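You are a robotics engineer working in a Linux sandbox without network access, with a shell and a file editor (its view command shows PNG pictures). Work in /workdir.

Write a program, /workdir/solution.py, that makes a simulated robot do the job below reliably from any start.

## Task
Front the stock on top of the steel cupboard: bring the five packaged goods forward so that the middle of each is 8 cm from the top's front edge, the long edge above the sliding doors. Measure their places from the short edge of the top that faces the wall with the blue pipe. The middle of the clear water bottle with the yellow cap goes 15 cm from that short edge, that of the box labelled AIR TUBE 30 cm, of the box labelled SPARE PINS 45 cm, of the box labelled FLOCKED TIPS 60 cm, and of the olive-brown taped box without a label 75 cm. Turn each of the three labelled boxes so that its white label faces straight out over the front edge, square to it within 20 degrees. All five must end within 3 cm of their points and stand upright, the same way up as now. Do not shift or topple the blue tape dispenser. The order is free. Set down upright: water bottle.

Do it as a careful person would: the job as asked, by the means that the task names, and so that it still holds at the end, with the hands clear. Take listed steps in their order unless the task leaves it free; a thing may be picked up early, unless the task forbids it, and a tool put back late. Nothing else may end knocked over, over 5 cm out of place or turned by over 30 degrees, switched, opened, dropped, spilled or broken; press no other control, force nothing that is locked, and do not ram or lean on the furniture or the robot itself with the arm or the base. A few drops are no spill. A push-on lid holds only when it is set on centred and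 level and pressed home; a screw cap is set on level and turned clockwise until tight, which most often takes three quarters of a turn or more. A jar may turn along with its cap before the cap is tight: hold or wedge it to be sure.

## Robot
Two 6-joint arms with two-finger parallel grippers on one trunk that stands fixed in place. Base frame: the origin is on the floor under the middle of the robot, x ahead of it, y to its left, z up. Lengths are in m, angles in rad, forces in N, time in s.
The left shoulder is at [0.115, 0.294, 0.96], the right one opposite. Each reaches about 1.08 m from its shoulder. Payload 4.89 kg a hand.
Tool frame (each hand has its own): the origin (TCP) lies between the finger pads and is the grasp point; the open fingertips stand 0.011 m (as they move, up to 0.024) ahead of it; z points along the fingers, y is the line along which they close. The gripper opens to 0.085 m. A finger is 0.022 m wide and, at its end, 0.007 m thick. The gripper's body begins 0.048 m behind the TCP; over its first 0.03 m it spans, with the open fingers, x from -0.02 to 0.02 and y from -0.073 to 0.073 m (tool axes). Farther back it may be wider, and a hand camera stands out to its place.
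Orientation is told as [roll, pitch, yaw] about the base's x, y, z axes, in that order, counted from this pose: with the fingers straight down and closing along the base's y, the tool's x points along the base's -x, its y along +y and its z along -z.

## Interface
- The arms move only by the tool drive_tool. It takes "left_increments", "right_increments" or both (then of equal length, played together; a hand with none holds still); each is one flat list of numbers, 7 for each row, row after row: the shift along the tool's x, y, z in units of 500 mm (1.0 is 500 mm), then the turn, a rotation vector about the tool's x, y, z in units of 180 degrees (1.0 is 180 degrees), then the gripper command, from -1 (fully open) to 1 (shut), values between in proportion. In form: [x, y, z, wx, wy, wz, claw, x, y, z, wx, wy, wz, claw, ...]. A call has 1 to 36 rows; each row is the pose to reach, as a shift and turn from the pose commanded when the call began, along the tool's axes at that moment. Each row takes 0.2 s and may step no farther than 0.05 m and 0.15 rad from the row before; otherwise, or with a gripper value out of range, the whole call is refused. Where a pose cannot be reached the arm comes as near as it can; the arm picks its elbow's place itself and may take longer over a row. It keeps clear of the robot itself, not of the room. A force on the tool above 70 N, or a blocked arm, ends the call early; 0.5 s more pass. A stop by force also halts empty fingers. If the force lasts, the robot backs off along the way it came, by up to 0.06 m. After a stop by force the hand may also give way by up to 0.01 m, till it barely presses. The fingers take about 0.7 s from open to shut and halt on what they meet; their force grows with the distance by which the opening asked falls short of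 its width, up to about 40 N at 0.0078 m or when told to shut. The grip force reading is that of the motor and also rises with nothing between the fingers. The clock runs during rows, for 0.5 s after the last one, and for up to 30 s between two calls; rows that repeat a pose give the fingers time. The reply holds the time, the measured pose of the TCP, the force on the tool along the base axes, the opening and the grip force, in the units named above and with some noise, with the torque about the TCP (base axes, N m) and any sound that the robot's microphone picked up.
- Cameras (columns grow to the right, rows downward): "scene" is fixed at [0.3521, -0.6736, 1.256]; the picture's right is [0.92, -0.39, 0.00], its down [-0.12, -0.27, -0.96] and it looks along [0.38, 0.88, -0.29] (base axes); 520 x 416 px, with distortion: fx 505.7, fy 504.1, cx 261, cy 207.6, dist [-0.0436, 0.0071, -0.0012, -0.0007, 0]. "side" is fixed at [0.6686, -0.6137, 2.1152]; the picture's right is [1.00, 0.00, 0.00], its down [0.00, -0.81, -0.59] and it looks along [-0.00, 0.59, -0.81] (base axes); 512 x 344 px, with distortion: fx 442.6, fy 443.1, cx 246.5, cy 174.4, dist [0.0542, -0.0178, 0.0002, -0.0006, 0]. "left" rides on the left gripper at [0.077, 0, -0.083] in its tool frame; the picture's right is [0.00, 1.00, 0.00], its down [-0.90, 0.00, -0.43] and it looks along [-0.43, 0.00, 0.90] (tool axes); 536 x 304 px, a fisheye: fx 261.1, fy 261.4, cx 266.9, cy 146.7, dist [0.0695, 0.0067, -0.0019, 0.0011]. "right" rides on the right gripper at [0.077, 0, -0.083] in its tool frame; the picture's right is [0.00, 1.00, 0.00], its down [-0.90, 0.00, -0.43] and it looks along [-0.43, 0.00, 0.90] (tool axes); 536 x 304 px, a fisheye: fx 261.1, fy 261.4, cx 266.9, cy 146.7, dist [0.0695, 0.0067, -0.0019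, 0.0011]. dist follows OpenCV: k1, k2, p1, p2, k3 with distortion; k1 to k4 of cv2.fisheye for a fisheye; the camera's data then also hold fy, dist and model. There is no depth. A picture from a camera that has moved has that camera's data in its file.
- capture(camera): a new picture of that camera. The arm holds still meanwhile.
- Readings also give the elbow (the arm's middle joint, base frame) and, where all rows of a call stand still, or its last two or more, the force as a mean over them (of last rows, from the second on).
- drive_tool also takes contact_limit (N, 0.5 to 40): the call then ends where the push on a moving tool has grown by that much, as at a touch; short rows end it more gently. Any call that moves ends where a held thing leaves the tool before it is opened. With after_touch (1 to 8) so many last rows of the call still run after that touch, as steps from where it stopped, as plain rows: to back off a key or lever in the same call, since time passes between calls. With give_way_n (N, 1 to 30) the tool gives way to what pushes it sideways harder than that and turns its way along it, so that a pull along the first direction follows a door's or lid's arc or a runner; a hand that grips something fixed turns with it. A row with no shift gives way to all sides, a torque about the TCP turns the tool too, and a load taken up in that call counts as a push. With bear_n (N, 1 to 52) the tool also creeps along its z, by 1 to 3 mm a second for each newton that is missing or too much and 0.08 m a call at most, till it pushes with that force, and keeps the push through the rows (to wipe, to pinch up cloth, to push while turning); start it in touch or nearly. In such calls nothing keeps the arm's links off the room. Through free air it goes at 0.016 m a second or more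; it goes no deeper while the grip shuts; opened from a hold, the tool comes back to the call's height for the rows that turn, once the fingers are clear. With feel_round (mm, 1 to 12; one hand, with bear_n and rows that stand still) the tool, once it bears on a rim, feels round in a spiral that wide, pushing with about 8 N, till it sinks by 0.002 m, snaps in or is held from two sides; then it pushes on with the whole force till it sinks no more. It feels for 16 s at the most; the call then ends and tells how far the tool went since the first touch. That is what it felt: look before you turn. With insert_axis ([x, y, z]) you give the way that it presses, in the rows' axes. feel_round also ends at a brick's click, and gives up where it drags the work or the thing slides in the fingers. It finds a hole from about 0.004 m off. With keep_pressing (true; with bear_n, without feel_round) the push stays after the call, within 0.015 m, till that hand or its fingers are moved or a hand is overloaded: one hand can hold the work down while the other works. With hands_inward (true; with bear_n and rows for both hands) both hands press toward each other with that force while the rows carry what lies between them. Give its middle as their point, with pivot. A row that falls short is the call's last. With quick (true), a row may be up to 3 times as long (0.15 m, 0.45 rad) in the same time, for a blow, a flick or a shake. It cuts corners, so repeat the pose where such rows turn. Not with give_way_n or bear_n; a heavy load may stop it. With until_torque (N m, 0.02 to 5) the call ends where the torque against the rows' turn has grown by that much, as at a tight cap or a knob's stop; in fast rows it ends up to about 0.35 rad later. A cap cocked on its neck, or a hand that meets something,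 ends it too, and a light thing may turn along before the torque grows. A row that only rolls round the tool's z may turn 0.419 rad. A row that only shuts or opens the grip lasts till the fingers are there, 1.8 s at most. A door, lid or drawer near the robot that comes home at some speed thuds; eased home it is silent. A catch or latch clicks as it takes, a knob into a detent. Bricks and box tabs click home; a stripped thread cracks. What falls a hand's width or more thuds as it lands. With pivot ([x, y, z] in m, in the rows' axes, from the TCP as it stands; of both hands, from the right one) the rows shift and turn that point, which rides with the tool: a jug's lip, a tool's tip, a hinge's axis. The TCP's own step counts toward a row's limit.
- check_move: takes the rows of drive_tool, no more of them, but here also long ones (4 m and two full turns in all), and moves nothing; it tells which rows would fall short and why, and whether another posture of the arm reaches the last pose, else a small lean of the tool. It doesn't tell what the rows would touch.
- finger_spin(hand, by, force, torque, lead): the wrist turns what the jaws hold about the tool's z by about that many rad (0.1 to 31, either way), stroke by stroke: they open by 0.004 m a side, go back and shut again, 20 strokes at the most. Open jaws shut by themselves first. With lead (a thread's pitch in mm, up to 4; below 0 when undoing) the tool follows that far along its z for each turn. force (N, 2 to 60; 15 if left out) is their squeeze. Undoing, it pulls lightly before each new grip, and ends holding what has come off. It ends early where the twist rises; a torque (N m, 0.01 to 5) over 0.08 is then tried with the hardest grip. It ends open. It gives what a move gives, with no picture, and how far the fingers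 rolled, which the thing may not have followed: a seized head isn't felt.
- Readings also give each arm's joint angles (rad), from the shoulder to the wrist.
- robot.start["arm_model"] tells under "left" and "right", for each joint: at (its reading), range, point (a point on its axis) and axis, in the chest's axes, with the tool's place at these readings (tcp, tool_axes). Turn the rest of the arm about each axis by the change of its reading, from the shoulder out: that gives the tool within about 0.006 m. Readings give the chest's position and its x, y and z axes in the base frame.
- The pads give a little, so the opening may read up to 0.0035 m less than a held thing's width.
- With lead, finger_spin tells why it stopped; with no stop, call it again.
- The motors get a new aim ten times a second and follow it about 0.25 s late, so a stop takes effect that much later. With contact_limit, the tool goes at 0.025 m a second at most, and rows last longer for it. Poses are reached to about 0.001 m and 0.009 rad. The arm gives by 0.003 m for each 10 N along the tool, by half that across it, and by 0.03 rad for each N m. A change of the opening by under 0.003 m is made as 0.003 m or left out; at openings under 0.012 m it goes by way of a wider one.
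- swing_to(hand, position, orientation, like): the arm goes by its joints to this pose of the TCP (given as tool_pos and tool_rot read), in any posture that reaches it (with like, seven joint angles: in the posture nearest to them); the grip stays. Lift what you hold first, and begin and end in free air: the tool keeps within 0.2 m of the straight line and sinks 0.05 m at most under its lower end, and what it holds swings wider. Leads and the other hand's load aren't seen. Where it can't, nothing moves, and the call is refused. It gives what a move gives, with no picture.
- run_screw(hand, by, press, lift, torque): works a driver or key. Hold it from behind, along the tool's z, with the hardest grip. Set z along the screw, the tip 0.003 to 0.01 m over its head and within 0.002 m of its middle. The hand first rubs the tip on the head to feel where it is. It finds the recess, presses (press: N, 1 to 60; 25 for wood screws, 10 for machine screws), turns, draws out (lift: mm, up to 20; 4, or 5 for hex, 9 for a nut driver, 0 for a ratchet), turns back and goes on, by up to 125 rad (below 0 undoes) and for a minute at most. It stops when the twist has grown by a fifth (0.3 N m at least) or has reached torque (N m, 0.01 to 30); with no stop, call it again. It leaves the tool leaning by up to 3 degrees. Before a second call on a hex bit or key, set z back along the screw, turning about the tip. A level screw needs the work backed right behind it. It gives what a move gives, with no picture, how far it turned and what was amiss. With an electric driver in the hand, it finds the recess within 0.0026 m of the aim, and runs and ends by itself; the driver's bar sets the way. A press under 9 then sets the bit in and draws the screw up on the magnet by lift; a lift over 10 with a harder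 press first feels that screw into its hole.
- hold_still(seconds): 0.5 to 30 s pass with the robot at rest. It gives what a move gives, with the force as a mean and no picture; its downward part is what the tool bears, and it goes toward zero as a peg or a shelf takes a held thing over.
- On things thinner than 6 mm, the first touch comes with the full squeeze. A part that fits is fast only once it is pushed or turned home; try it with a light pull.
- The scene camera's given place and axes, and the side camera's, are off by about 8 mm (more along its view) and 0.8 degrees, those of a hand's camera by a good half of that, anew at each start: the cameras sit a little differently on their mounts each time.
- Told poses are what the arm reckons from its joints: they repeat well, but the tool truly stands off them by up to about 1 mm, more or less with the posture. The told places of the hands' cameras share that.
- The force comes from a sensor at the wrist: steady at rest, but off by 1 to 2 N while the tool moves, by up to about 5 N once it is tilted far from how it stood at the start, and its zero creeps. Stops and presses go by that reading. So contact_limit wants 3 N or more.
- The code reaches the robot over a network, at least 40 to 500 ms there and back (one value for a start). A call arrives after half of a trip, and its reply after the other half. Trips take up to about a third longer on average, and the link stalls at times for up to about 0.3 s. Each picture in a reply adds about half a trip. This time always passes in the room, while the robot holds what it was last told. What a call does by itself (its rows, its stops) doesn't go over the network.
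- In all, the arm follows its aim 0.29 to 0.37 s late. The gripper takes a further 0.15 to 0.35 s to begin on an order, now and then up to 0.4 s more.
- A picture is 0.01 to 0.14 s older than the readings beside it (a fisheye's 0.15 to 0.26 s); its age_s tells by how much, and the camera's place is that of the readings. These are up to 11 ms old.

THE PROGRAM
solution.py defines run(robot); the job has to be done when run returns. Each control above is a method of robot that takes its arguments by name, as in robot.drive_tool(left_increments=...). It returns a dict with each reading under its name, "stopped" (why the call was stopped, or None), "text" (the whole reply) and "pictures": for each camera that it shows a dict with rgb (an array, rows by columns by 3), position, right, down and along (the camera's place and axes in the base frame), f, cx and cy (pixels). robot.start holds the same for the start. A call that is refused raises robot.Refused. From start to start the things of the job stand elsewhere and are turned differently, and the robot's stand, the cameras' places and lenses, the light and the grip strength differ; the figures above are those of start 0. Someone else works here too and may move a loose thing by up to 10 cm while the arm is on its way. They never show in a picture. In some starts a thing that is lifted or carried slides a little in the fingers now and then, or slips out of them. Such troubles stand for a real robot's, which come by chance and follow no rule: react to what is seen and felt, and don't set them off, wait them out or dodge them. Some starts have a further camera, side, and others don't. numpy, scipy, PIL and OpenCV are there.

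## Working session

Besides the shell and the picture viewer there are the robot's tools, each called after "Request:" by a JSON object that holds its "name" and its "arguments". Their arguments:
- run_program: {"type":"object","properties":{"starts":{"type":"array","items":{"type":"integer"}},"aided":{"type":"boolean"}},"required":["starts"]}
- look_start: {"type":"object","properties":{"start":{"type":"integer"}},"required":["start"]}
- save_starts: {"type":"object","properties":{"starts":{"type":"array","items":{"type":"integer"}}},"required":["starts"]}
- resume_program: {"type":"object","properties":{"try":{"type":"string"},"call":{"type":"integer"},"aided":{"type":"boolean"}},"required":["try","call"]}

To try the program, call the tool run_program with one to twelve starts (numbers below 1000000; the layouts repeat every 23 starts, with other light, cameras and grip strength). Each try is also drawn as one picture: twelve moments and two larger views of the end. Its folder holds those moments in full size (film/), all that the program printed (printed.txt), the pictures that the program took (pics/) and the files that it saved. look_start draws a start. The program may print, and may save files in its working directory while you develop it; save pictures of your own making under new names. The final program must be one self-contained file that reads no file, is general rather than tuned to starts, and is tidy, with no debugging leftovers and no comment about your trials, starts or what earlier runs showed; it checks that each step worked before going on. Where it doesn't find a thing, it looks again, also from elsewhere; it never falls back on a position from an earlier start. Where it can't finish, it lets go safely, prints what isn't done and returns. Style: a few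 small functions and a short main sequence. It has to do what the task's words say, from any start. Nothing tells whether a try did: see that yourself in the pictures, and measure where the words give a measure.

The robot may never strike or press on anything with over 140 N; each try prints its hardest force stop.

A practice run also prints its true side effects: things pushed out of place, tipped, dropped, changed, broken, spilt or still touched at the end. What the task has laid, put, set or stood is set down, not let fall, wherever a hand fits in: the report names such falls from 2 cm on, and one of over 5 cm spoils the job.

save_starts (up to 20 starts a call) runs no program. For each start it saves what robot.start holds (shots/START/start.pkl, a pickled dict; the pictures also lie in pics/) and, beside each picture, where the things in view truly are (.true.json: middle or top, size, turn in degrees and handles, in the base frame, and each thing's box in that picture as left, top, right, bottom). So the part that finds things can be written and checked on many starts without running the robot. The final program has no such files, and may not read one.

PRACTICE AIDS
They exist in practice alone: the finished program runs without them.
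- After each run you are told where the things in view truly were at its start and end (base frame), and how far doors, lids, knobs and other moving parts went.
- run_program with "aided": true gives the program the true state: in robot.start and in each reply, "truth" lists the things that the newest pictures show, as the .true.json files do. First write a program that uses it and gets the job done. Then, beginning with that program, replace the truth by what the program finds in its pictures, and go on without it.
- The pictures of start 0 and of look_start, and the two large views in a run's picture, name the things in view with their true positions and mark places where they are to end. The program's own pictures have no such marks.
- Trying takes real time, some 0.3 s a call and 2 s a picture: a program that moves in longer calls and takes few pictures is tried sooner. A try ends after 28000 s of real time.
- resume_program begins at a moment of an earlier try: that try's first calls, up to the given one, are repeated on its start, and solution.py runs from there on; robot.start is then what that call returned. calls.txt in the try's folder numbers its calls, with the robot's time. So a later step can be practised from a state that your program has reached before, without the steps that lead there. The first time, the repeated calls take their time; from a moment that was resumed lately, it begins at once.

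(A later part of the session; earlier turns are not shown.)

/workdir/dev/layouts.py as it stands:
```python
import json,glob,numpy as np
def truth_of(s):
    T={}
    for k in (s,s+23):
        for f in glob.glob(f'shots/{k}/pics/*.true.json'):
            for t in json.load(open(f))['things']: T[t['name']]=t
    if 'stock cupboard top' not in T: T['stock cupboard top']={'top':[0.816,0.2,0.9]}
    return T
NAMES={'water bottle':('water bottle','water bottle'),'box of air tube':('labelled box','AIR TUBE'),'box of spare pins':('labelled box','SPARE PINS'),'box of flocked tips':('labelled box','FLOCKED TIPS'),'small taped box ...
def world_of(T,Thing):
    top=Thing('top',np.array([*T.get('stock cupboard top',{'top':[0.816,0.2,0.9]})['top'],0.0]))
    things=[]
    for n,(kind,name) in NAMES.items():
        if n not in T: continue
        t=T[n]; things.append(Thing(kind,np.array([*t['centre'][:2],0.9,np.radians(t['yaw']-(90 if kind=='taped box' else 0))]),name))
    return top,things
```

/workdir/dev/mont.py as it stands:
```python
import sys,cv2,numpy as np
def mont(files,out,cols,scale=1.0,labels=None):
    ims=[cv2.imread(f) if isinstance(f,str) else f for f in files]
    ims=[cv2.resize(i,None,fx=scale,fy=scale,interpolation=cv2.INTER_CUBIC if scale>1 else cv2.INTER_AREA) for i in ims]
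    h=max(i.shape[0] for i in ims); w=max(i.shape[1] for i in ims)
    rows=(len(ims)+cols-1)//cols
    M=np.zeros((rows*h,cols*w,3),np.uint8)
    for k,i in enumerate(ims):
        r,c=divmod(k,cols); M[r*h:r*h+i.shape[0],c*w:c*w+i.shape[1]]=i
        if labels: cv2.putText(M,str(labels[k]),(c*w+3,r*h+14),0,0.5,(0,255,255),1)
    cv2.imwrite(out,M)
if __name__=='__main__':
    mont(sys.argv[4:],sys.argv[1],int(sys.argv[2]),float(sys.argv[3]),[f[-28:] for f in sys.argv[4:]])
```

```bash
cd /workdir; cat dev/p2_plan.py
```

```text
# ---------------------------------------------------------------- room for the arm

def hand_balls(claw):
    """Balls [x, y, z, radius] in the tool frame that cover the gripper and its camera."""
    pad, tip = (0.0465, 0.011) if claw == OPEN else (0.004, 0.024)
    balls = [(0, 0, -0.105, 0.043), (0, 0, -0.14, 0.043), (0.084, 0, -0.093, 0.023),
             (0.055, 0, -0.108, 0.014), (-0.046, 0, -0.105, 0.024)]
    for side, across in product((-1, 1), (-1, 1)):
        balls += [(0.007 * across, side * pad, tip - back, 0.005) for back in (0.004, 0.016, 0.028)]
        balls += [(0.007 * across, side * (pad + 0.02), tip - 0.05, 0.011),
                  (0.007 * across, side * 0.058, -0.068, 0.017)]
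    return np.array(balls + [(0, side * 0.055, -0.088, 0.02) for side in (-1, 1)])


def arm_balls(hand, states, axes):
    """Middles of balls along the forearm and wrist, and the slack left in the joints."""
    side, fingers = SIDES[hand], axes[:, :, 2]
    shoulder = np.array([0.06, 0.42 * side, 0.96])
    wrist = states[:, :3] - 0.242 * fingers - shoulder
    heading = np.arctan2(wrist[:, 1], wrist[:, 0]) + side * np.arcsin(
        0.134 / np.maximum(np.hypot(wrist[:, 0], wrist[:, 1]), 0.135))
    out, inward = turned([1, 0, 0], heading), turned([0, -side, 0], heading)
    link = side * np.cross(inward, fingers)
    link /= np.linalg.norm(link, axis=1, keepdims=True)
    bend = wrist - 0.1 * link
    end = bend - 0.127 * inward
    span = np.linalg.norm(end, axis=1)
    rise = np.arcsin(end[:, 2] / span) + np.arccos(np.clip(
        (0.425 ** 2 + span ** 2 - 0.392 ** 2) / (2 * 0.425 * span), -1, 1))
    elbow = 0.425 * (out * np.cos(rise)[:, None] + np.outer(np.sin(rise), [0, 0, 1]))
    middles = [wrist + 0.05 * fingers, wrist, wrist - 0.05 * link, bend - 0.015 * link,
               (bend + end) / 2, end - 0.015 * inward]
    middles += [end + part * (elbow - end) for part in (0.13, 0.26, 0.39, 0.52)]
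    roll_slack = 0.95 - np.sum(link * axes[:, :, 0], axis=1)
    return np.stack(middles, 1) + shoulder, np.minimum(2 * (0.812 - span), roll_slack)


def gap(points, radii, solids):
    """For each row of balls, its least distance from these things."""
    least = np.full(len(points), 1.0)
    for solid in solids:
        half = solid.size / 2
        local = np.abs(turned(points - solid.pose[:3] - [0, 0, half[2]], -solid.pose[3]))
        if solid.kind == "water bottle":
            local[..., 0], local[..., 1] = np.hypot(local[..., 0], local[..., 1]), 0.0
        x, y, z = np.moveaxis(local - half, -1, 0)
        outside = np.sqrt(np.maximum(x, 0) ** 2 + np.maximum(y, 0) ** 2 + np.maximum(z, 0) ** 2)
        inside = np.minimum(np.maximum(np.maximum(x, y), z), 0)
        least = np.minimum(least, np.min(outside + inside - radii, axis=1))
    return least


def arm_room(hand, states, solids, claw=OPEN):
    """For each tool state the room left to these things and to the joints' ends."""
    axes, balls = tool_axes(states), hand_balls(claw)
    arm, slack = arm_balls(hand, states, axes)
    points = np.concatenate([states[:, None, :3] + balls[:, :3] @ axes.transpose(0, 2, 1), arm], 1)
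    return np.minimum(slack, gap(points, np.r_[balls[:, 3], [0.054] * arm.shape[1]], solids))


def hold_room(hand, states, solids, claw=OPEN):
    """The same for the whole way in along the fingers."""
    way = np.concatenate([backed(states, back) for back in np.linspace(0, STAND_OFF, 4)])
    return arm_room(hand, way, solids, claw).reshape(4, -1).min(axis=0)


def thing_room(thing, poses, solids):
    """For each pose of the thing the room left round its foot."""
    ring = turned([1.0, 0, 0], np.linspace(0, 2 * np.pi, 40, endpoint=False))
    if thing.kind != "water bottle":
        ring /= np.abs(ring).max(axis=1, keepdims=True)
    return gap(placed(ring * thing.size / 2 + [0, 0, 0.002], poses[:, None]), 0.0, solids)


def obstacles(top, things, but=None):
    wall = on_top(top, top.size[0] + WALL_GAP + SIZES["wall"][0] / 2, top.size[1] / 2)
    return [Thing("wall", wall - [0, 0, 0.5, 0])] + [t for t in things if t is not but]


# ---------------------------------------------------------------- ways

def length(steps):
    return np.linalg.norm(steps[..., :3], axis=-1) + 0.06 * np.linalg.norm(steps[..., 3:], axis=-1)


def toll(room, wanted, least=LEAST_GAP):
    """The cost of a metre of way: more where it is tight, endless where it is too tight."""
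    return np.where(room < least, np.inf, 1 + (wanted / np.maximum(room, 0.002)) ** 2)


def leg_costs(starts, ends, price):
    starts, ends = np.broadcast_arrays(np.atleast_2d(starts), np.atleast_2d(ends))
    lengths = length(ends - starts) + 1e-6
    counts = np.ceil(lengths / 0.015).astype(int) + 1
    leg = np.repeat(np.arange(len(counts)), counts)
    part = np.concatenate([np.linspace(0, 1, count) for count in counts])[:, None]
    return np.bincount(leg, price(starts[leg] + part * (ends - starts)[leg])) * lengths / counts


def route(start, end, vias, price):
    """The cheapest way by up to two of the vias, and its cost."""
    direct = leg_costs(start, end, price)[0]
    detour = length(vias - start) + length(end - vias)
    vias = vias[(detour < min(direct, 1.5 * length(end - start) + 0.4)) & np.isfinite(price(vias))]
    if direct < 1.5 * length(end - start) or not len(vias):
        return np.array([start, end]), direct
    out, back = leg_costs(start, vias, price), leg_costs(vias, end, price)
    first, second = (a.ravel() for a in np.meshgrid(promising(out, end - vias),
                                                    promising(back, vias - start)))
    costs = out[first] + leg_costs(vias[first], vias[second], price) + back[second]
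    best, single = np.argmin(costs), np.argmin(out + back)
    return min([(np.array([start, end]), direct),
                (np.array([start, vias[single], end]), out[single] + back[single] + 0.01),
                (np.array([start, vias[first[best]], vias[second[best]], end]), costs[best] + 0.02)],
               key=lambda way: way[1])


def promising(costs, rest):
    """A spread of the vias that are cheap to get to, and the last ones, which stand apart."""
    order = np.argsort(costs + 1.5 * length(rest))[:max(1, min(48, np.isfinite(costs).sum()))]
    return np.r_[order[::max(1, len(order) // 12)], np.arange(len(costs))[-2:]]


def free_way(hand, start, end, solids, claw=OPEN):
    """A way for an empty hand, wide of everything."""
    def room(states):
        return arm_room(hand, states, solids, claw)

    spots = list(product((0.4, 0.52, 0.64, 0.76), np.arange(-0.5, 0.71, 0.1), (1.09, 1.22)))
    vias = [[*spot, *state[3:]] for spot in spots for state in (start, end)]
    for state in (start, end):
        vias += [backed(state, 0.06), backed(state, 0.15), state + [0, 0, 0.12, 0, 0, 0]]
    least = min(LEAST_GAP, room(start[None])[0] - 0.002)
    way, cost = route(start, end, np.array(vias), lambda states: toll(room(states), 0.07, least))
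    if np.isinf(cost):
        raise Trouble("no free way for the %s hand" % hand)
    return way


# ---------------------------------------------------------------- choosing the next move

@dataclass
class Move:
    hand: str
    thing: Thing
    hold: np.ndarray    # the tool state at which the hand takes the thing
    claw: float         # OPEN: the thing is gripped and carried; SHUT: drawn along by its top
    way: np.ndarray = None
    cost: float = np.inf

    def aim(self, pose):
        """Take the thing where it now turns out to stand."""
        self.hold = carried(self.hold, self.thing, pose)[0]
        self.way[0] += pose - self.thing.pose
        self.thing.pose = pose


def bearing(hand, thing):
    return np.arctan2(thing.pose[1] - 0.42 * SIDES[hand], thing.pose[0] - 0.06)


def grips(hand, thing):
    """A box is gripped across its width, the bottle by its cap."""
    if thing.kind == "water bottle":
        cap = placed([0, 0, thing.size[2] - 0.012], thing.pose)
        return [tool_state(cap, bearing(hand, thing) + turn, tilt)
                for turn, tilt in product((0, -0.6, 0.6, -1.3, 1.3), (0, 0.3, 0.55, 0.8))]
    return [tool_state(placed([along, 0, thing.size[2] - 0.024 + 0.011 * abs(tilt)], thing.pose),
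                       thing.pose[3] + turn, tilt)
            for turn, tilt, along in product((0, np.pi), (0, -0.25, 0.25, -0.5, 0.5, 0.75),
                                             (0, -0.018, 0.018))]


def presses(hand, thing):
    """The shut fingertips on the top of a box, a little behind its middle so that it won't tip."""
    holds = []
    for turn, tilt, roll in product((0, -0.5, 0.5), (0.3, 0.55, 0.8), (0, -0.8, 0.8, -1.5, 1.5)):
        heading = bearing(hand, thing) + turn
        state = tool_state(thing.pose[:3] + [0.01, 0, thing.size[2]], heading + roll, tilt, heading)
        axes = tool_axes(state)[0]
        state[:3] -= axes @ [*(-np.tanh(8 * axes[2, :2]) * [0.011, 0.007]), 0.024]
        holds.append(state)
    return holds


def holds_on(thing, claw):
    kinds = {OPEN: grips, SHUT: presses}
    return [Move(hand, thing, hold, claw) for hand in SIDES for hold in kinds[claw](hand, thing)
            if all(length(hold - failed) > 0.008 for failed in thing.failed_holds)]


def hold_costs(move, poses, solids):
    """How awkward the hold is at each of these poses of the thing."""
    states = carried(move.hold, move.thing, poses)
    room = hold_room(move.hand, states, solids, move.claw)
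    room[np.abs(states[:, 3]) > np.pi] = -1.0
    lean = np.linalg.norm(move.hold[4:]) + 0.05 * abs(move.hold[3])
    off_middle = np.linalg.norm(move.hold[:2] - move.thing.pose[:2])
    return 0.1 * toll(room, 0.015) + 0.25 * lean + 4 * off_middle


def spots_on(top, step):
    return np.array([on_top(top, from_front, from_left) for from_front, from_left in
                     product(np.arange(0.06, 0.41, step), np.arange(0.06, 0.85, step))])


def with_way(move, target, top, solids):
    """The move with the best way to the target; one over other things is the last choice."""
    thing, lift = move.thing, np.array([0, 0, LIFT if move.claw == OPEN else 0.0, 0])
    start, end = thing.pose + lift, target + lift

    def room(poses):
        return np.minimum(thing_room(thing, poses, solids), arm_room(
            move.hand, carried(move.hold, thing, poses), solids, move.claw))

    vias = [[*spot[:2], start[2], yaw] for spot in spots_on(top, 0.035) for yaw in {start[3], end[3]}]
    if move.claw == OPEN:
        vias += [pose + [0, 0, HIGH_LIFT, 0] for pose in (thing.pose, target)]
    least = min(LEAST_GAP, room(start[None])[0] - 0.001)
    way, cost = route(start, end, np.array(vias), lambda poses: toll(room(poses), 0.02, least)
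                      + 200 * (poses[:, 2] - start[2]))
    return replace(move, way=way, cost=cost)


def best_move(moves, targets, target_costs, top, solids, tries=3):
    """The best of these holds and targets that has a way between them, or None."""
    ranked = []
    for move in moves:
        first = hold_costs(move, move.thing.pose, solids)[0]
        if np.isfinite(first) and len(targets):
            costs = first + hold_costs(move, targets, solids) + target_costs
            costs += 0.5 * length(targets - move.thing.pose)
            ranked += [(costs[k], move, targets[k]) for k in np.argsort(costs)[:2]]
    best = None
    for cost, move, target in sorted(ranked, key=lambda entry: entry[0])[:tries]:
        if np.isfinite(cost) and (best is None or best.cost > 1.5 + cost):
            move = with_way(move, target, top, solids)
            move.cost += cost
            best = move if move.cost < (best.cost if best else np.inf) else best
    return best


def move_home(top, things, thing):
    """A carry to the thing's place, or a little beside it where that is too tight."""
    solids = obstacles(top, things, thing)
    shifts = np.array([[x, y, 0, 0] for x, y in product((0, -0.012, 0.012), repeat=2)])
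    targets = goal_of(top, thing) + shifts
    costs = 0.1 * toll(thing_room(thing, targets, solids), 0.015) + 60 * length(shifts)
    return best_move(holds_on(thing, OPEN), targets, costs, top, solids)


def waiting_costs(top, things, thing, poses):
    """How ill each pose suits a thing that waits: off the others' places, and easy to take home."""
    solids = obstacles(top, things, thing)
    places = [t.at(goal_of(top, t)) for t in things if t is not thing and t.name in PLACES]
    costs = 0.1 * toll(thing_room(thing, poses, places) - 0.03, 0.02)
    free, easiest = np.isfinite(costs), np.full(len(poses), np.inf)
    for move in holds_on(thing, OPEN):
        if free.any() and np.isfinite(hold_costs(move, goal_of(top, thing), places)[0]):
            easiest[free] = np.minimum(easiest[free], hold_costs(move, poses[free], solids))
    return costs + easiest


def move_aside(top, things, thing):
    """A carry, or else a draw, to a good place to wait."""
    solids = obstacles(top, things, thing)
    spots = spots_on(top, 0.03)
    spots[:, 3] = thing.pose[3]
    spots = spots[length(spots - thing.pose) > 0.03]
    spots = spots[thing_room(thing, spots, solids) > 0.015]
    costs = waiting_costs(top, things, thing, spots)
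    costs += 0.1 * toll(thing_room(thing, spots, solids), 0.03)
    good = np.argsort(costs + 0.5 * length(spots - thing.pose))[:min(60, np.isfinite(costs).sum())]
    moves = [best_move(holds_on(thing, claw), spots[good], costs[good] + extra, top, solids, tries=8)
             for claw, extra in ((OPEN, 0.0), (SHUT, 0.4)) if claw == OPEN or thing.kind != "water bottle"]
    return min(filter(None, moves), key=lambda move: move.cost, default=None)


def is_home(top, thing, within=0.019):
    miss = goal_of(top, thing) - thing.pose
    return np.hypot(*miss[:2]) < within and (thing.kind != "labelled box" or abs(miss[3]) < 0.18)


def next_move(top, things):
    """Take a thing home if any can go; else shift one that is in the way or out of reach."""
    goods = [t for t in things if t.name in PLACES]
    waiting = [t for t in goods if not is_home(top, t)]
    homeward = [m for m in (move_home(top, things, t) for t in waiting) if m]
    best = min(homeward, key=lambda move: move.cost, default=None)
    if best and best.way[:, 2].max() < top.pose[2] + 2 * LIFT:
        return best
    ill_placed = [t for t in waiting if np.isinf(waiting_costs(top, things, t, t.pose[None])[0])]
    aside = [m for m in (move_aside(top, things, t) for t in ill_placed) if m]
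    return min(aside + homeward, key=lambda move: move.cost, default=None)
```

```bash
cd /workdir; cat dev/p3_see.py
```

```text
# ---------------------------------------------------------------- pictures

def prism(kind):
    """Foot corners, and lower and upper height, of the part of a thing that shows its colour."""
    if kind == "water bottle":
        ring = turned([CAP_WIDTH / 2, 0, 0], np.linspace(0, 2 * np.pi, 16, endpoint=False))
        return ring, 0.196, 0.215
    corners = np.array([[1, 1, 0], [-1, 1, 0], [-1, -1, 0], [1, -1, 0]]) * SIZES[kind] / 2
    return corners, 0.0, 0.04 if kind == "tape dispenser" else SIZES[kind][2]


def hull_points(thing):
    """Points whose hull holds the whole thing."""
    ring = prism(thing.kind)[0]
    levels = [(1, 0.0), (1, thing.size[2])]
    if thing.kind == "water bottle":
        levels = [(2, 0.0), (2, 0.15), (1, thing.size[2])]
    ring = np.r_[ring, (ring + np.roll(ring, 1, axis=0)) / 2]
    return placed(np.concatenate([ring * scale + [0, 0, z] for scale, z in levels]), thing.pose)


def filled(mask, growth):
    """The mask without holes, each part made convex unless it would grow more than so many times."""
    result = np.zeros(mask.shape, np.uint8)
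    for rim in cv2.findContours(mask.astype(np.uint8), cv2.RETR_EXTERNAL, cv2.CHAIN_APPROX_SIMPLE)[0]:
        hull = cv2.convexHull(rim)
        cv2.fillPoly(result, [hull if cv2.contourArea(hull) < growth * cv2.contourArea(rim) else rim], 1)
    return result > 0


def sample(image, pixels):
    return ndimage.map_coordinates(image, [pixels[..., 1], pixels[..., 0]], output=float,
                                   order=0 if image.dtype == bool else 1)


class Picture:
    """A picture from a hand. `mount` is its camera's shift and turn from the told place."""

    def __init__(self, shot, tool, opening, mount):
        self.shot, self.mount = shot, mount
        rgb = shot["rgb"].astype(np.float32) + 1
        light = rgb.mean(axis=2)
        grey = np.ptp(rgb, axis=2) < 0.35 * light
        steel = grey & (light >= np.percentile(light[grey], 45)) & (light <= np.percentile(light[grey], 90))
        rgb /= np.median(rgb[steel] / light[steel][:, None], axis=0)
        self.light = rgb.mean(axis=2)
        red, green, blue = np.moveaxis(cv2.GaussianBlur(rgb, (0, 0), 0.8), 2, 0)
        self.tints = {"labelled box": red - blue, "taped box": red - blue,
                      "water bottle": green - blue, "tape dispenser": blue - red}
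        light = (red + green + blue) / 3 + 3
        self.masks = self.colour_masks((red - green) / light, (green - blue) / light)
        pad, tip = opening / 2, 0.024 - 0.15 * opening
        fingers = [np.array(list(product(*box))) * [1, side, 1] for side in (-1, 1) for box in (
            [(-0.011, 0.011), (pad, pad + 0.0095), (tip - 0.041, tip)],
            [(-0.014, 0.014), (pad - 0.002, pad + 0.034), (-0.06, tip - 0.041)])]
        self.free = ~self.covered([tool[:3] + part @ tool_axes(tool)[0].T for part in fingers], 8)
        self.between_fingers = tool[:3] + tool_axes(tool)[0] @ [-0.011, 0, -0.003]

    @staticmethod
    def colour_masks(redness, yellowness):
        warmth, patch = redness + yellowness, np.ones((3, 3), bool)
        card = (warmth > 0.3) & (redness > 0.58 * yellowness) & (redness < 1.6 * yellowness)
        olive = (warmth > 0.17) & (redness > 0.18 * yellowness) & (redness < 0.62 * yellowness)
        yellow = (yellowness > 0.58) & (redness > 0.05)
        return {"labelled box": filled(ndimage.binary_closing(card, patch, 2), 1.3),
                "taped box": ndimage.binary_closing(ndimage.binary_opening(olive & ~yellow, patch), patch, 2),
                "water bottle": ndimage.binary_closing(yellow, patch),
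                "tape dispenser": filled(ndimage.binary_opening(warmth < -0.48, patch), 5)}

    def frame(self):
        axes = np.array([self.shot["right"], self.shot["down"], self.shot["along"]])
        return self.shot["position"] + self.mount[:3] @ axes, cv2.Rodrigues(self.mount[3:])[0] @ axes

    def pixels(self, points):
        eye, axes = self.frame()
        x, y, z = np.moveaxis((points - eye) @ axes.T, -1, 0)
        out = np.hypot(x, y) + 1e-9
        angle = np.minimum(np.arctan2(out, z), 1.4)
        scale = angle * np.polyval([*self.shot["dist"][3::-1], 1], angle ** 2) / out
        return np.stack([self.shot["cx"] + self.shot["f"] * scale * x,
                         self.shot["cy"] + self.shot["fy"] * scale * y], -1)

    def covered(self, clouds, margin):
        """The pixels that the hulls of these sets of points cover."""
        mask = np.zeros(self.light.shape, np.uint8)
        for points in clouds:
            hull = cv2.convexHull(self.pixels(points).round().astype(np.int32))
            cv2.fillConvexPoly(mask, hull, 1)
            cv2.polylines(mask, [hull], True, 1, 2 * margin)
        return mask > 0

    def clear_of(self, things):
        """The pixels that neither the fingers nor these things hide."""
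        return self.free & ~self.covered([hull_points(thing) for thing in things], 3)

    def clear_before(self, thing, things):
        """The pixels that nothing nearer than this thing hides."""
        def distance(other):
            return np.hypot(*(other.pose[:2] - self.shot["position"][:2]))

        return self.clear_of([t for t in things if distance(t) < distance(thing) and thing.kind != "water bottle"])


# ---------------------------------------------------------------- finding the top and the things

def contrast(pictures, points, step):
    """How much brighter the pictures get over the step, as a mean along each row of points."""
    rises, seen = [], []
    for picture in pictures:
        before, after = (picture.pixels(points + sign * np.asarray(step)) for sign in (-1, 1))
        seen.append(sample(picture.free, before) * sample(picture.free, after))
        rises.append(np.log((sample(picture.light, after) + 5) / (sample(picture.light, before) + 5)))
    return np.clip(rises, -0.2, 0.2), np.array(seen)


def find_top(pictures):
    """The top, if its front edge and its two short edges stand out."""
    def line_scores(points, step, either_way):
        rises, seen = contrast(pictures, points, step)
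        rises = np.abs(rises) if either_way else rises
        return (rises * seen).sum(axis=(0, 2)) / (seen.sum(axis=(0, 2)) + 20)

    depth, width, _ = SIZES["top"]
    fronts = np.array([[x, 0.2, TOP_HEIGHT, yaw] for x, yaw in
                       product(np.arange(0.42, 0.72, 0.002), np.arange(-0.1, 0.101, 0.01))])
    edge = np.outer(np.linspace(-0.3, 0.3, 25), [0, 1, 0])
    front_scores = line_scores(placed(edge, fronts[:, None]), [0.003, 0, 0], False)
    front = fronts[np.argmax(front_scores)]
    middles = np.outer(np.arange(-0.2, 0.2, 0.002), [0, 1, 0])
    edge = np.outer(np.linspace(0.01, 0.25, 25), [1, 0, 0])
    end_scores = sum(line_scores(placed(middles[:, None] + edge + [0, side * width / 2, 0], front),
                                 [0, 0.003, 0], True) for side in (-1, 1))
    if front_scores.max() < 0.06 or end_scores.max() < 1.5 * np.median(end_scores):
        return None
    middle = placed(middles[np.argmax(end_scores)] + [depth / 2 - BEVEL, 0, 0], front)
    return Thing("top", np.append(middle, front[3]))


def footprint_map(pictures, kind, grid, known):
    """For each point of the top, from -1 to 1, how surely such a thing stands on it."""
    _, low, high = prism(kind)
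    column = np.stack([grid + [0, 0, low + part * (high - low)] for part in (0.15, 0.85)])
    votes = voters = 0.0
    for picture in pictures:
        pixels, own = picture.pixels(column), picture.masks[kind]
        others = np.any([mask for key, mask in picture.masks.items() if key != kind], axis=0)
        seen = sample(picture.clear_of(known) & (own | ~others), pixels) > 0
        shown = sample(own, pixels) > 0
        yes, no = (seen & shown).all(axis=0), (seen & ~shown).any(axis=0)
        weight = np.linalg.norm(grid - picture.frame()[0], axis=-1) ** -2 / 5
        votes, voters = votes + weight * yes - weight * no, voters + weight * (yes | no)
    return (votes / (voters + 0.2)).astype(np.float32)


def find_kind(pictures, top, kind, count, known):
    """Rough poses of up to `count` things of this kind."""
    cell = 0.004
    local = np.stack(np.meshgrid(np.arange(-0.27, 0.26, cell), np.arange(-0.49, 0.49, cell), [0.0],
                                 indexing="ij"), -1)[:, :, 0]
    grid = placed(local, top.pose)
    sure, half = footprint_map(pictures, kind, grid, known), prism(kind)[0].max(axis=0)[:2]
    window = np.stack(np.meshgrid(*[np.arange(-23, 24) * cell] * 2, indexing="ij"), -1)
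    yaws = -np.arange(0, np.pi, np.pi / (1 if kind == "water bottle" else 24))
    beyond = [(np.abs(turned(window, -yaw)) - half).max(axis=-1) for yaw in yaws]
    shapes = [(b < 0) / (b < 0).sum() for b in beyond]
    rims = [((b > 0) & (b < 0.01)) / ((b > 0) & (b < 0.01)).sum() for b in beyond]
    found = []
    for _ in range(count):
        scores = np.array([cv2.filter2D(sure, -1, shape - 0.3 * rim) for shape, rim in zip(shapes, rims)])
        k, i, j = np.unravel_index(np.argmax(scores), scores.shape)
        if scores[k, i, j] < (0.03 if kind == "water bottle" else 0.3):
            break
        found.append(Thing(kind, np.append(grid[i, j], top.pose[3] + yaws[k]), kind))
        sure[(np.abs(turned(grid - grid[i, j], -found[-1].pose[3]))[..., :2] < half).all(axis=-1)] = -1
    return found


def find_things(pictures, top):
    things = []
    for kind, count in (("water bottle", 1), ("tape dispenser", 1), ("taped box", 1), ("labelled box", 3)):
        things += find_kind(pictures, top, kind, count, things[:2])
    return things


def outline(thing, eye):
    """Points on the thing's outline as seen from the eye, and its directions there (own frame)."""
    corners, low, high = prism(thing.kind)
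    eye = turned(eye - thing.pose[:3], -thing.pose[3])
    nexts, up = np.roll(corners, -1, axis=0), np.array([0, 0, 1.0])
    faces = np.sum(np.cross(nexts - corners, up) * (eye - corners), axis=1) > 0
    edges = []
    for k, (corner, following) in enumerate(zip(corners, nexts)):
        height = low if faces[k] else high
        edges.append((corner + height * up, following + height * up))
        if faces[k] != faces[k - 1]:
            edges.append((corner + low * up, corner + high * up))
    points, directions = [], []
    for start, end in edges:
        count = max(1, round(np.linalg.norm(end - start) / 0.008))
        points.append(start + np.outer((np.arange(count) + 0.5) / count, end - start))
        directions.append(np.tile((end - start) / np.linalg.norm(end - start), (count, 1)))
    return np.concatenate(points), np.concatenate(directions)


def edge_marks(picture, thing, clear, reach):
    """Look across the outline for the edge of the thing's colour, up to `reach` pixels off.

    Gives the points that found one, the normals there, where the edge lies along each
    normal, and how many points were in view."""
    points, directions = outline(thing, picture.frame()[0])
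    pixels = picture.pixels(placed(points, thing.pose))
    along = picture.pixels(placed(points + 0.001 * directions, thing.pose)) - pixels
    normals = turned(along, np.pi / 2) / (np.linalg.norm(along, axis=1, keepdims=True) + 1e-9)
    normals *= np.sign(np.sum(normals * (pixels - pixels.mean(axis=0)), axis=1))[:, None]
    offsets = np.arange(-reach - 2.5, reach + 2.6, 0.5)
    lines = pixels[:, None] + offsets[:, None] * normals[:, None]
    tint, inside = sample(picture.tints[thing.kind], lines), sample(picture.masks[thing.kind], lines)
    falls = tint[:, 3:-7] - tint[:, 7:-3]
    at_rim = inside[:, :-10] * (1 - inside[:, 10:])
    best = np.clip(np.argmax(falls * at_rim, axis=1), 1, falls.shape[1] - 2)
    before, peak, after = (falls[np.arange(len(best)), best + k] for k in (-1, 0, 1))
    shift = offsets[best + 5] + 0.25 * np.clip(
        (after - before) / np.maximum(2 * peak - before - after, 1e-3), -1, 1)
    in_view = sample(clear, lines).all(axis=1)
    good = in_view & (peak > 3) & at_rim.any(axis=1)
    return points[good], normals[good], (np.sum(pixels * normals, axis=1) + shift)[good], in_view.sum()


def finger_mark(picture):
    """The same for the point midway between the dark fingertips."""
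    column, row = picture.pixels(picture.between_fingers).astype(int)
    line = picture.light[row - 2:row + 3].mean(axis=0)
    dark = np.flatnonzero(line < 0.55 * np.median(line[column - 60:column + 60]))
    middle = (dark[dark < column].max(initial=0) + dark[dark > column].min(initial=len(line))) / 2
    return picture.between_fingers[None], np.array([[1.0, 0.0]]), np.array([middle]), 1


def colour_share(pictures, thing, things):
    """How many of some points on the thing show its colour, and how many are in view."""
    ring, low, high = prism(thing.kind)
    ring = ring[::4] if thing.kind == "water bottle" else ring
    height = high if thing.kind.endswith("box") else (low + high) / 2
    points = placed(np.concatenate([ring * scale + [0, 0, height] for scale in (0.25, 0.5, 0.75)]), thing.pose)
    seen = [sample(picture.clear_before(thing, things), picture.pixels(points)) for picture in pictures]
    shown = [sample(picture.masks[thing.kind], picture.pixels(points)) for picture in pictures]
    return np.sum(np.multiply(seen, shown)), np.sum(seen)


def fit(pictures, things, mounts=()):
    """Move the things' poses, and these camera mounts, till the outlines lie on the edges.

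    Gives for each thing how many outline points then lie on an edge and how many are in view."""
    unknowns = [(thing.pose, k, 0.03) for thing in things for k in (0, 1)]
    unknowns += [(thing.pose, 3, 0.3) for thing in things if thing.kind != "water bottle"]
    unknowns += [(mount, k, 0.004 if k < 3 else 0.008) for mount in mounts for k in range(6)]
    spreads = np.array([spread for _, _, spread in unknowns])
    pairs = list(product(pictures, things))
    clears = [picture.clear_of([t for t in things if t is not thing and thing.kind != "water bottle"])
              for picture, thing in pairs]

    fingers = [(picture, Thing("fingers", np.zeros(4)), *finger_mark(picture)) for picture in pictures if mounts]

    def misses(picture, thing, points, normals, edges, _):
        return np.sum(picture.pixels(placed(points, thing.pose)) * normals, axis=1) - edges

    for reach in (12, 10, 7, 5, 3, 3, 3):
        marks = [(*pair, *edge_marks(*pair, clear, reach)) for pair, clear in zip(pairs, clears)] + fingers
        rows, wanted = [np.diag(1 / spreads)], [np.array(
            [-values[k] / spread if len(values) == 6 else 0.0 for values, k, spread in unknowns])]
        for mark in marks:
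            miss, slopes = misses(*mark), np.zeros((len(mark[2]), len(unknowns)))
            for column, (values, k, _) in enumerate(unknowns):
                if values is mark[1].pose or (values is mark[0].mount and mark[1].kind != "tape dispenser"):
                    values[k] += 1e-5
                    slopes[:, column] = (misses(*mark) - miss) / 1e-5
                    values[k] -= 1e-5
            weights = {"tape dispenser": 0.4, "fingers": 6}.get(mark[1].kind, 1) / np.hypot(1, 4 * miss / reach)
            rows.append(slopes * weights[:, None])
            wanted.append(-miss * weights)
        step = np.linalg.lstsq(np.concatenate(rows), np.concatenate(wanted), rcond=None)[0]
        for (values, k, _), change in zip(unknowns, step):
            values[k] += change
    return {thing: np.sum([(np.sum(np.abs(misses(*mark)) < 2), mark[-1]) for mark in marks
                           if mark[1] is thing], axis=0) for thing in things}


# ---------------------------------------------------------------- reading the labels

def lettering(text, cell):
    """The text as it stands on a label, in cells of this size."""
    image = cv2.putText(np.zeros((120, 700), np.uint8), text, (10, 80), cv2.FONT_HERSHEY_DUPLEX,
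                        2, 255, 5, cv2.LINE_AA)
    x, y, width, height = cv2.boundingRect(image)
    columns = round(TEXT_WIDTH / cell)
    rows = round(0.85 * columns * height / width)
    image = cv2.resize(image[y:y + height, x:x + width].astype(np.float32), (columns, rows),
                       interpolation=cv2.INTER_AREA)
    return np.pad(image, ((22 - rows // 2, 22 - rows + rows // 2), (3, 3)))


def read_side(picture, box, side, clear):
    """Add what the picture shows of one long side of the box (-1 or 1) to what is known of it."""
    def strokes(image):
        return image - 0.6 * ndimage.gaussian_filter1d(image, 25, axis=1)

    cell = 0.0005
    down, right = np.mgrid[-32:33, -95:96] * cell
    face = np.stack([-side * right, np.full(right.shape, side * box.size[1] / 2), box.size[2] / 2 - down], -1)
    pixels = picture.pixels(placed(face, box.pose))
    steps = np.stack([pixels[32, 96] - pixels[32, 95], pixels[33, 95] - pixels[32, 95]], 1)
    seen = sample(clear, pixels) > 0
    if np.linalg.det(steps) < (270 * cell) ** 2 or seen.mean() < 0.3:
        return
    light, tint = sample(picture.light, pixels), sample(picture.tints["labelled box"], pixels)
    white = np.median((tint / (light + 3))[seen]) < 0.25
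    box.facing += seen.mean() * (-side if white else side)
    if white and seen.mean() > 0.95:
        ink = strokes(-light - 0.6 * tint).astype(np.float32)
        blur = 0.7 * np.linalg.norm(np.linalg.inv(steps), axis=1)[::-1]
        texts = [strokes(ndimage.gaussian_filter(lettering(text, cell), blur)) for text in LABELS.values()]
        scores = np.array([cv2.matchTemplate(ink, text, cv2.TM_CCOEFF_NORMED).max() for text in texts])
        box.reading = box.reading + (scores - scores.max()) * (scores.max() > 0.5)


def name_boxes(pictures, things):
    """Read the labels, name the boxes and set their yaws by them; tells whether all that is sure."""
    boxes = [thing for thing in things if thing.kind == "labelled box"]
    for picture, box, side in product(pictures, boxes, (-1, 1)):
        read_side(picture, box, side, picture.clear_before(box, things))
    orders = sorted(((sum(box.reading[k] for box, k in zip(boxes, order)), order)
                     for order in permutations(range(len(boxes)))), reverse=True)
    for box, k in zip(boxes, orders[0][1]):
        box.name = list(LABELS)[k]
        box.pose[3], box.facing = wrap(box.pose[3] + np.pi * (box.facing < 0)), abs(box.facing)
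    return orders[0][0] - orders[1][0] > 0.4 and all(box.facing >= 1 for box in boxes)
```

```bash
cd /workdir; cat dev/p4_act.py dev/p5_job.py; cat dev/spy.py dev/build.sh
```

```text
# ---------------------------------------------------------------- the arms

def spaced(way, step):
    """The way in steps of at most this length, with a short rest at each of its corners."""
    points = []
    for start, end in zip(way, way[1:]):
        size = max(np.linalg.norm((end - start)[:3]) / step,
                   np.linalg.norm((end - start)[3:]) / min(0.12, 4 * step))
        points += [*np.linspace(start, end, int(size) + 2)[1:], end]
    return np.array(points)


class Arm:
    def __init__(self, robot, hand):
        self.robot, self.hand, self.claw, self.mount = robot, hand, OPEN, np.zeros(6)
        self.rest = tool_state([0.3, 0.48 * SIDES[hand], 1.26], 0.0, 0.0)
        self.read(robot.start)

    def read(self, reply):
        self.width = reply[self.hand + "_grip_width"]
        self.axes = Rotation.from_euler("xyz", reply[self.hand + "_tool_rot"]).as_matrix() @ DOWN
        tilt = Rotation.align_vectors(self.axes[:, 2], DOWN[:, 2])[0]
        level = tilt.inv().as_matrix() @ self.axes @ DOWN
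        self.state = np.array([*reply[self.hand + "_tool_pos"],
                               np.arctan2(level[1, 0], level[0, 0]), *tilt.as_rotvec()[:2]])

    def look(self):
        shot = self.robot.capture(camera=self.hand)["pictures"][self.hand]
        return Picture(shot, self.state, self.width, self.mount)

    def drive(self, states, **options):
        """One call through these states; returns why it was stopped, if it was."""
        shifts = (states[:, :3] - self.state[:3]) @ self.axes / 0.5
        turns = Rotation.from_matrix(self.axes.T @ tool_axes(states)).as_rotvec() / np.pi
        rows = np.c_[shifts, turns, np.full(len(states), 1 - 2 * self.claw / OPEN)].round(6)
        try:
            reply = self.robot.drive_tool(**{self.hand + "_increments": rows.ravel().tolist()}, **options)
        except self.robot.Refused as refusal:
            raise Trouble("a move was refused: %s" % refusal)
        self.read(reply)
        return reply["stopped"]

    def follow(self, states, **options):
        for part in np.array_split(states, -(-len(states) // 24)):
            stopped = self.drive(part, **options)
            if stopped or length(self.state - part[-1]) > 0.012:
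                raise Trouble("the %s hand did not get there: %s" % (self.hand, stopped or "it fell short"))

    def travel(self, state, solids):
        if length(state - self.state) > 0.004:
            self.follow(spaced(free_way(self.hand, self.state, state, solids, self.claw), 0.04))

    def feel_to(self, state, force):
        """Go slowly toward the state; tells whether the hand met something."""
        states = spaced([self.state, state], 0.0025)
        return any(self.drive(part, contact_limit=force)
                   for part in np.array_split(states, -(-len(states) // 36)))

    def set_claw(self, claw, within=0.002):
        """Ask for this opening and wait till the fingers are within so much of it."""
        self.claw = claw
        for _ in range(4):
            if abs(self.width - claw) < within:
                return
            self.drive(self.state[None])
        raise Trouble("the %s fingers did not move as asked" % self.hand)

    def holds(self):
        return self.width > self.claw + 0.0015


def carry(arm, move):
    """Grip the thing, carry it along its way and set it down, there or wherever the carry ends."""
    thing, bottle = move.thing, move.thing.kind == "water bottle"
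    width, squeeze = (CAP_WIDTH, CAP_SQUEEZE) if bottle else (thing.size[1], BOX_SQUEEZE)
    try:
        arm.set_claw(width - squeeze, squeeze + 0.002)
        for way, step in (([thing.pose, move.way[0]], 0.01), (move.way, 0.012 if bottle else 0.02)):
            if not arm.holds():
                raise Trouble("the %s is not in the grip" % thing.name)
            arm.follow(carried(move.hold, thing, spaced(way, step)))
    finally:
        thing.pose = carried_back(move.hold, thing, arm.state)
        if arm.holds():
            arm.feel_to(np.r_[arm.state[:2], move.hold[2] - 0.008, arm.state[3:]], 4)
        arm.set_claw(OPEN)


def draw_along(arm, move):
    """Press lightly on the top of the box and slide it along its way."""
    arm.follow(spaced([arm.state, move.hold + [0, 0, 0.015, 0, 0, 0]], 0.02))
    touched = arm.feel_to(move.hold - [0, 0, 0.01, 0, 0, 0], 4)
    if not touched or abs(arm.state[2] - move.hold[2]) > 0.01:
        raise Trouble("the fingertips did not find the top of the " + move.thing.name)
    for start, end in zip(move.way, move.way[1:]):
        way = [arm.state, arm.state + np.r_[(end - start)[:2], np.zeros(4)]]
        arm.follow(spaced([way[0]] * 2 + way[1:], 0.008), bear_n=7,
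                   insert_axis=(arm.axes.T @ [0, 0, -1.0]).tolist())
        move.thing.pose = end.copy()


# ---------------------------------------------------------------- the job

def recognise(pictures, top, mounts=()):
    """The six things, if these pictures show each of them well."""
    things = find_things(pictures, top)
    for thing, support in fit(pictures, things, mounts).items():
        good, in_view = colour_share(pictures, thing, things) if thing.kind == "tape dispenser" else support
        if in_view < (75 if thing.kind.endswith("box") else 18) or good < 0.7 * in_view:
            return None
    return things if len(things) == 6 else None


def inherit(found, before):
    """Hand on what was known of each thing to the one of its kind that now stands nearest."""
    def way(order):
        return sum(np.inf if new.kind != old.kind else np.hypot(*(new.pose - old.pose)[:2])
                   for new, old in zip(found, order))

    for new, old in zip(found, min(permutations(before), key=way)):
        new.pose[3] = old.pose[3] + wrap(new.pose[3] - old.pose[3], np.pi)
        new.reading, new.facing, new.failed_holds = old.reading, old.facing, old.failed_holds


class Job:
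    def __init__(self, robot):
        self.arms = {hand: Arm(robot, hand) for hand in SIDES}
        self.arm = self.arms["right"]
        self.top, self.things, self.labels_read = None, [], False

    def solids(self):
        return obstacles(self.top, self.things) if self.things else []

    def raise_arms(self):
        for arm in self.arms.values():
            arm.follow(spaced([arm.state, np.r_[arm.state[:2], arm.rest[2], arm.state[3:]], arm.rest], 0.04))

    def park(self):
        self.arm.travel(self.arm.rest, self.solids())

    def use(self, hand):
        """One arm works while the other rests."""
        if hand != self.arm.hand:
            self.park()
            self.arm = self.arms[hand]

    def views(self, shift):
        """Pictures from one place after another, first by the hand that is at work."""
        for hand in sorted(SIDES, key=lambda hand: hand != self.arm.hand):
            for *position, yaw, tilt in VIEWS[hand]:
                with suppress(Trouble):
                    self.use(hand)
                    self.arm.travel(tool_state(np.add(position, shift), yaw, tilt), self.solids())
                    self.arm.set_claw(OPEN)
                    yield self.arm.look()

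    def first_look(self, views):
        """All views together give the top, the things and the cameras' true places."""
        pictures = list(views)
        self.top = find_top(pictures)
        found = self.top and recognise(pictures, self.top, [arm.mount for arm in self.arms.values()])
        if found:
            self.top = find_top(pictures) or self.top
            self.things, self.labels_read = found, name_boxes(pictures, found)
        return found

    def later_look(self, views):
        """As many views as it takes; labels that were hidden must be read once all is in place."""
        pictures, before = [], self.things
        for picture in views:
            pictures.append(picture)
            found = len(pictures) > 1 and recognise(pictures, self.top)
            if found:
                inherit(found, before)
                self.things, self.labels_read = found, name_boxes(pictures, found)
                if self.labels_read or self.astray():
                    break
        return self.things is not before

    def survey(self):
        look = self.later_look if self.things else self.first_look
        if not any(look(self.views(shift)) for shift in ([0, 0, 0], [-0.04, 0.03, 0], [-0.02, -0.04, 0])):
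            self.labels_read = False
            raise Trouble("the top with all its things standing on it was not found")

    def glance(self, move):
        """Check that whatever is in view is still in its place; gives the hold for what is seen."""
        picture, seen = self.arm.look(), [thing.at(thing.pose) for thing in self.things]
        support = fit([picture], seen)
        now = seen[self.things.index(move.thing)]
        if length(now.pose - move.thing.pose) > 0.015 or support[now][0] < 0.4 * support[now][1] - 3:
            raise Trouble("the %s has moved" % now.name)
        for thing in self.things:
            shown, in_view = colour_share([picture], thing, self.things)
            if in_view >= 6 and shown < 0.5 * in_view:
                raise Trouble("the %s has moved" % thing.name)
        return now.pose

    def close_in(self, move):
        """Bring the hand in along its fingers, aiming anew at each stop."""
        for back in (STAND_OFF / 2, STAND_OFF / 2):
            move.aim(self.glance(move))
            self.arm.follow(spaced([self.arm.state, backed(move.hold, back)], 0.02))
        if move.claw == OPEN:
            if self.arm.feel_to(move.hold, 6):
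                raise Trouble("the fingers met something on their way to the " + move.thing.name)
            self.glance(move)

    def make(self, move):
        """One move; whatever happens, the hand ends empty and drawn back."""
        self.use(move.hand)
        arm, ready = self.arm, backed(move.hold, STAND_OFF)
        arm.set_claw(move.claw)
        arm.travel(ready, self.solids())
        try:
            self.close_in(move)
            (carry if move.claw == OPEN else draw_along)(arm, move)
        finally:
            arm.follow(spaced([arm.state, backed(arm.state, (arm.state[2] - ready[2]) / arm.axes[2, 2])], 0.025))

    def front_goods(self):
        self.survey()
        for _ in range(MOST_MOVES):
            move = next_move(self.top, self.things)
            if move is None:
                return
            try:
                self.make(move)
            except Trouble as trouble:
                print("Looking again: %s." % trouble)
                move.thing.failed_holds.append(move.hold)
            self.survey()

    def astray(self):
        home = [thing.name for thing in self.things if thing.name in PLACES and is_home(self.top, thing)]
        return [name for name in PLACES if name not in home]


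def run(robot):
    job = Job(robot)
    for step in (job.raise_arms, job.front_goods, job.park):
        try:
            step()
        except Trouble as trouble:
            print("Stopped: %s." % trouble)
    if job.astray():
        print("Not done, not seen in place: %s." % ", ".join(job.astray()))
    elif not job.labels_read:
        print("Not done: the last look could not confirm every thing and label.")
    else:
        print("Done: all five goods are fronted.")


import pickle, time, builtins, traceback
LOG=open('log.txt','w')
def log(*a): builtins.print(*a,file=LOG,flush=True)
def print(*a): log('PRINT',*a); builtins.print(*a)
np.set_printoptions(precision=3,suppress=True,linewidth=200)
NAMES={'water bottle':'water bottle','box of air tube':'AIR TUBE','box of spare pins':'SPARE PINS','box of flocked tips':'FLOCKED TIPS','small taped box':'taped box','tape dispenser':'tape dispenser'}
class Spy:
    def __init__(s, robot): s.r=robot; s.start=robot.start; s.Refused=robot.Refused; s.shots=[]; s.T={}; s.note(robot.start); s.tag=''; s.n=0
    def note(s, r):
        for t in r.get('truth') or []:
            if t['name'] not in NAMES and 'top' not in t and t['name']!='lid': continue
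            o=s.T.get(t['name'])
            if o and 'centre' in t and (np.linalg.norm(np.subtract(t['centre'],o['centre']))>0.004 or t['tilt']>3) and t['name']!='lid': log('   truth:',t['name'],o['centre'],o['yaw'],'->',t['centre'],t['yaw'],'tilt',t['tilt'])
            s.T[t['name']]=t
    def drive_tool(s, **k):
        r=s.r.drive_tool(**k); h='left' if 'left_increments' in k else 'right'; s.n+=1
        rows=k[h+'_increments']; snd=[l for l in r['text'].split('\n') if 'sound' in l or 'heard' in l]
        if r['stopped'] or rows[6]>-1 or snd: log('   #%d %.1f'%(s.n,r['time']),h[0],len(rows)//7,'claw %.4f'%((1-rows[6])*0.0425),r[h+'_tool_pos'],'w',r[h+'_grip_width'],r[h+'_grip_force'],'F',r[h+'_wrist_force'],(r['stopped'] or '')[:150],snd or '')
        s.note(r); return r
    def capture(s, camera):
        r=s.r.capture(camera=camera); s.note(r); s.n+=1; a=s.job.arms[camera]
        s.shots.append(dict(cam=camera,pic=r['pictures'][camera],truth=dict(s.T),tag=s.tag,state=a.state.copy(),width=a.width,mount=a.mount.copy(),n=s.n,things=[(t.kind,t.name,t.pose.copy()) for t in s.job.things])); return r
def report(job, things):
    out=[]
    for t in things:
        n=[k for k,v in NAMES.items() if v==t.name]; T=SPY.T.get(n[0]) if n else None
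        if T: out.append('%s %.1f,%.1f,%.0f'%(t.name[:7],*((t.pose[:2]-T['centre'][:2])*1000),0 if t.kind=='water bottle' else np.degrees(wrap(t.pose[3]-np.radians(T['yaw']-(90 if t.kind=='taped box' else 0)),2*np.pi if t.kind=='labelled box' else np.pi))))
        else: out.append('%s %.3f,%.3f,%.0f'%(t.name[:7],*t.pose[:2],np.degrees(t.pose[3])))
    return ' | '.join(out)
_Job=Job
class Job(_Job):
    def __init__(s, robot): super().__init__(robot); robot.job=s
    def survey(s):
        SPY.tag='survey %d'%SPY.n; n=len(SPY.shots); first=not s.things; super().survey()
        log('SURVEY #%d'%SPY.n,len(SPY.shots)-n,'pics',report(s,s.things),'read',s.labels_read)
        if first: log('  top',s.top.pose,SPY.T.get('stock cupboard top',{}).get('top'),[a.mount*1000 for a in s.arms.values()],[(t.name,t.reading,t.facing) for t in s.things if t.kind=='labelled box'])
    def glance(s, move):
        SPY.tag='glance '+move.thing.name; p=super().glance(move); log('  glance',report(s,[move.thing.at(p)])); return p
    def make(s, move):
        log('MOVE #%d'%SPY.n,move.hand,move.thing.name,move.claw,move.hold,move.way.round(3).tolist(),'cpu %.0f'%time.process_time()); super().make(move)
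_run=run
def run(robot):
    global SPY
    SPY=Spy(robot); t0=time.time()
    try: _run(SPY)
    except Exception: log(traceback.format_exc()); raise
    finally: pickle.dump(SPY.shots,open('shots.pkl','wb')); log('real',time.time()-t0,'calls',SPY.n,'pics',len(SPY.shots))
cd /workdir
cat dev/p1_base.py dev/p2_plan.py dev/p3_see.py dev/p4_act.py dev/p5_job.py > solution.py
[ "$1" = spy ] && cat dev/spy.py >> solution.py
python -m py_compile solution.py && wc -l solution.py
```

```bash
cd /workdir; cat dev/t15.py; cat dev/ev2.py; cat dev/t14.py; ls runs | tail -12
```

```text
from ev2 import *
ims=[]
for run in sorted(glob.glob('runs/010*')):
    sh=load(run[5:]); tr=[t for t in world_of(sh[-1]['truth'],Thing)[1] if t.kind=='tape dispenser'][0]; E=[]; last=None
    for s in sh:
        d=[t for t in known(s) if t.kind=='tape dispenser']
        if d and (last is None or length(d[0].pose-last)>1e-6):
            last=d[0].pose; E.append([*turned((last-tr.pose)[:2],-tr.pose[3])*1000,np.degrees(wrap(last[3]-tr.pose[3],np.pi))])
    print(run,round(np.degrees(tr.pose[3])),' '.join('(%.0f %.0f %.0f)'%tuple(e) for e in E))
    best=sorted(sh,key=lambda s:np.linalg.norm(s['pic']['position']-tr.pose[:3])+5*(1-sample(pic(s).free,pic(s).pixels(hull_points(tr))).mean()))[:2]
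    for s in best:
        p=pic(s); c=p.pixels(tr.pose[:3]+[0,0,0.03]).astype(int); im=cv2.resize(s['pic']['rgb'][...,::-1].copy(),None,fx=3,fy=3,interpolation=cv2.INTER_CUBIC)
        for u in p.pixels(placed(outline(tr,p.frame()[0])[0],tr.pose)): cv2.circle(im,(int(3*u[0]+1),int(3*u[1]+1)),1,(0,255,0),-1)
        im=np.pad(im,((200,200),(200,200),(0,0))); ims.append(im[3*c[1]+20:3*c[1]+380,3*c[0]:3*c[0]+400])
mont(ims,'dev/m.png',4,1)
import sys,pickle,glob,time
sys.path.insert(0,'dev')
exec(''.join(open(f'dev/{p}.py').read() for p in ('p1_base','p2_plan','p3_see','p4_act','p5_job')))
from layouts import world_of
from mont import mont
np.set_printoptions(precision=3,suppress=True,linewidth=220)
def load(run): return pickle.load(open(f'runs/{run}/shots.pkl','rb'))
def pic(s,mount=None): return Picture(s['pic'],s['state'],s['width'],s['mount'].copy() if mount is None else mount)
def known(s): return [Thing(k,p.copy(),n) for k,n,p in s['things']]
def overlay(p,things,col=(0,255,0),im=None):
    if im is None:
        im=cv2.resize(p.shot['rgb'][...,::-1].copy(),None,fx=2,fy=2)
        im[~cv2.resize(p.free.astype('uint8'),None,fx=2,fy=2).astype(bool),0]=160
    for t in things:
        for u in p.pixels(placed(outline(t,p.frame()[0])[0],t.pose)): cv2.circle(im,(int(2*u[0]+1),int(2*u[1]+1)),1,col,-1)
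    return im
def maskim(p):
    m=np.zeros(p.light.shape+(3,),np.uint8)
    for k,c in (('labelled box',(0,128,255)),('taped box',(0,128,0)),('water bottle',(0,255,255)),('tape dispenser',(255,0,0))): m[p.masks[k]]=c
    return cv2.resize(m,None,fx=2,fy=2,interpolation=0)
from ev2 import *
def err(things,T):
    tr={t.name:t for t in world_of(T,Thing)[1]}
    return ' | '.join('%s %.1f,%.1f,%.0f'%(t.name[:7],*((t.pose-tr[t.name].pose)[:2]*1000),0 if t.kind=='water bottle' else np.degrees(wrap(t.pose[3]-tr[t.name].pose[3],2*np.pi if t.kind=='labelled box' else np.pi))) for t in things)
for run in sys.argv[1:]:
    sh=load(run); first=sh[:11]; M={h:np.zeros(6) for h in SIDES}; P=[pic(s,M[s['cam']]) for s in first]
    top=find_top(P); th=recognise(P,top,list(M.values())); top=find_top(P); ok=name_boxes(P,th)
    print(run,(top.pose-world_of(first[-1]['truth'],Thing)[0].pose)*1000,[m*1000 for m in M.values()],ok,[round(t.facing,1) for t in th[3:]]); print('  ',err(th,first[-1]['truth']))
    last=[]; out=[]
    for s in sh:
        if not s['tag'].startswith('glance') or any(length(s['state']-l)<0.004 for l in last): continue
        last.append(s['state']); p=pic(s,M[s['cam']]); tr=world_of(s['truth'],Thing)[1]
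        seen=[t.at(t.pose+[0.002,0.002,0,0.02]) for t in tr]
        for t in seen:
            a,b=colour_share([p],t,seen)
            if b>=6 and a<0.8*b: print('      share',t.name,a,b)
        sup=fit([p],seen)
        for t,n in zip(tr,seen):
            if t.name==s['tag'][7:]: out.append('%s%s %.1f'%(s['cam'][0],t.name[:2],((n.pose-t.pose)[:3]*1000)@tool_axes(s['state'])[0][:,1]))
    print('   lateral',*out)
009_start1
009_start2
009_start21
009_start3
009_start5
009_start6
010_start1
010_start2
010_start3
010_start5
010_start6
010_start8
```

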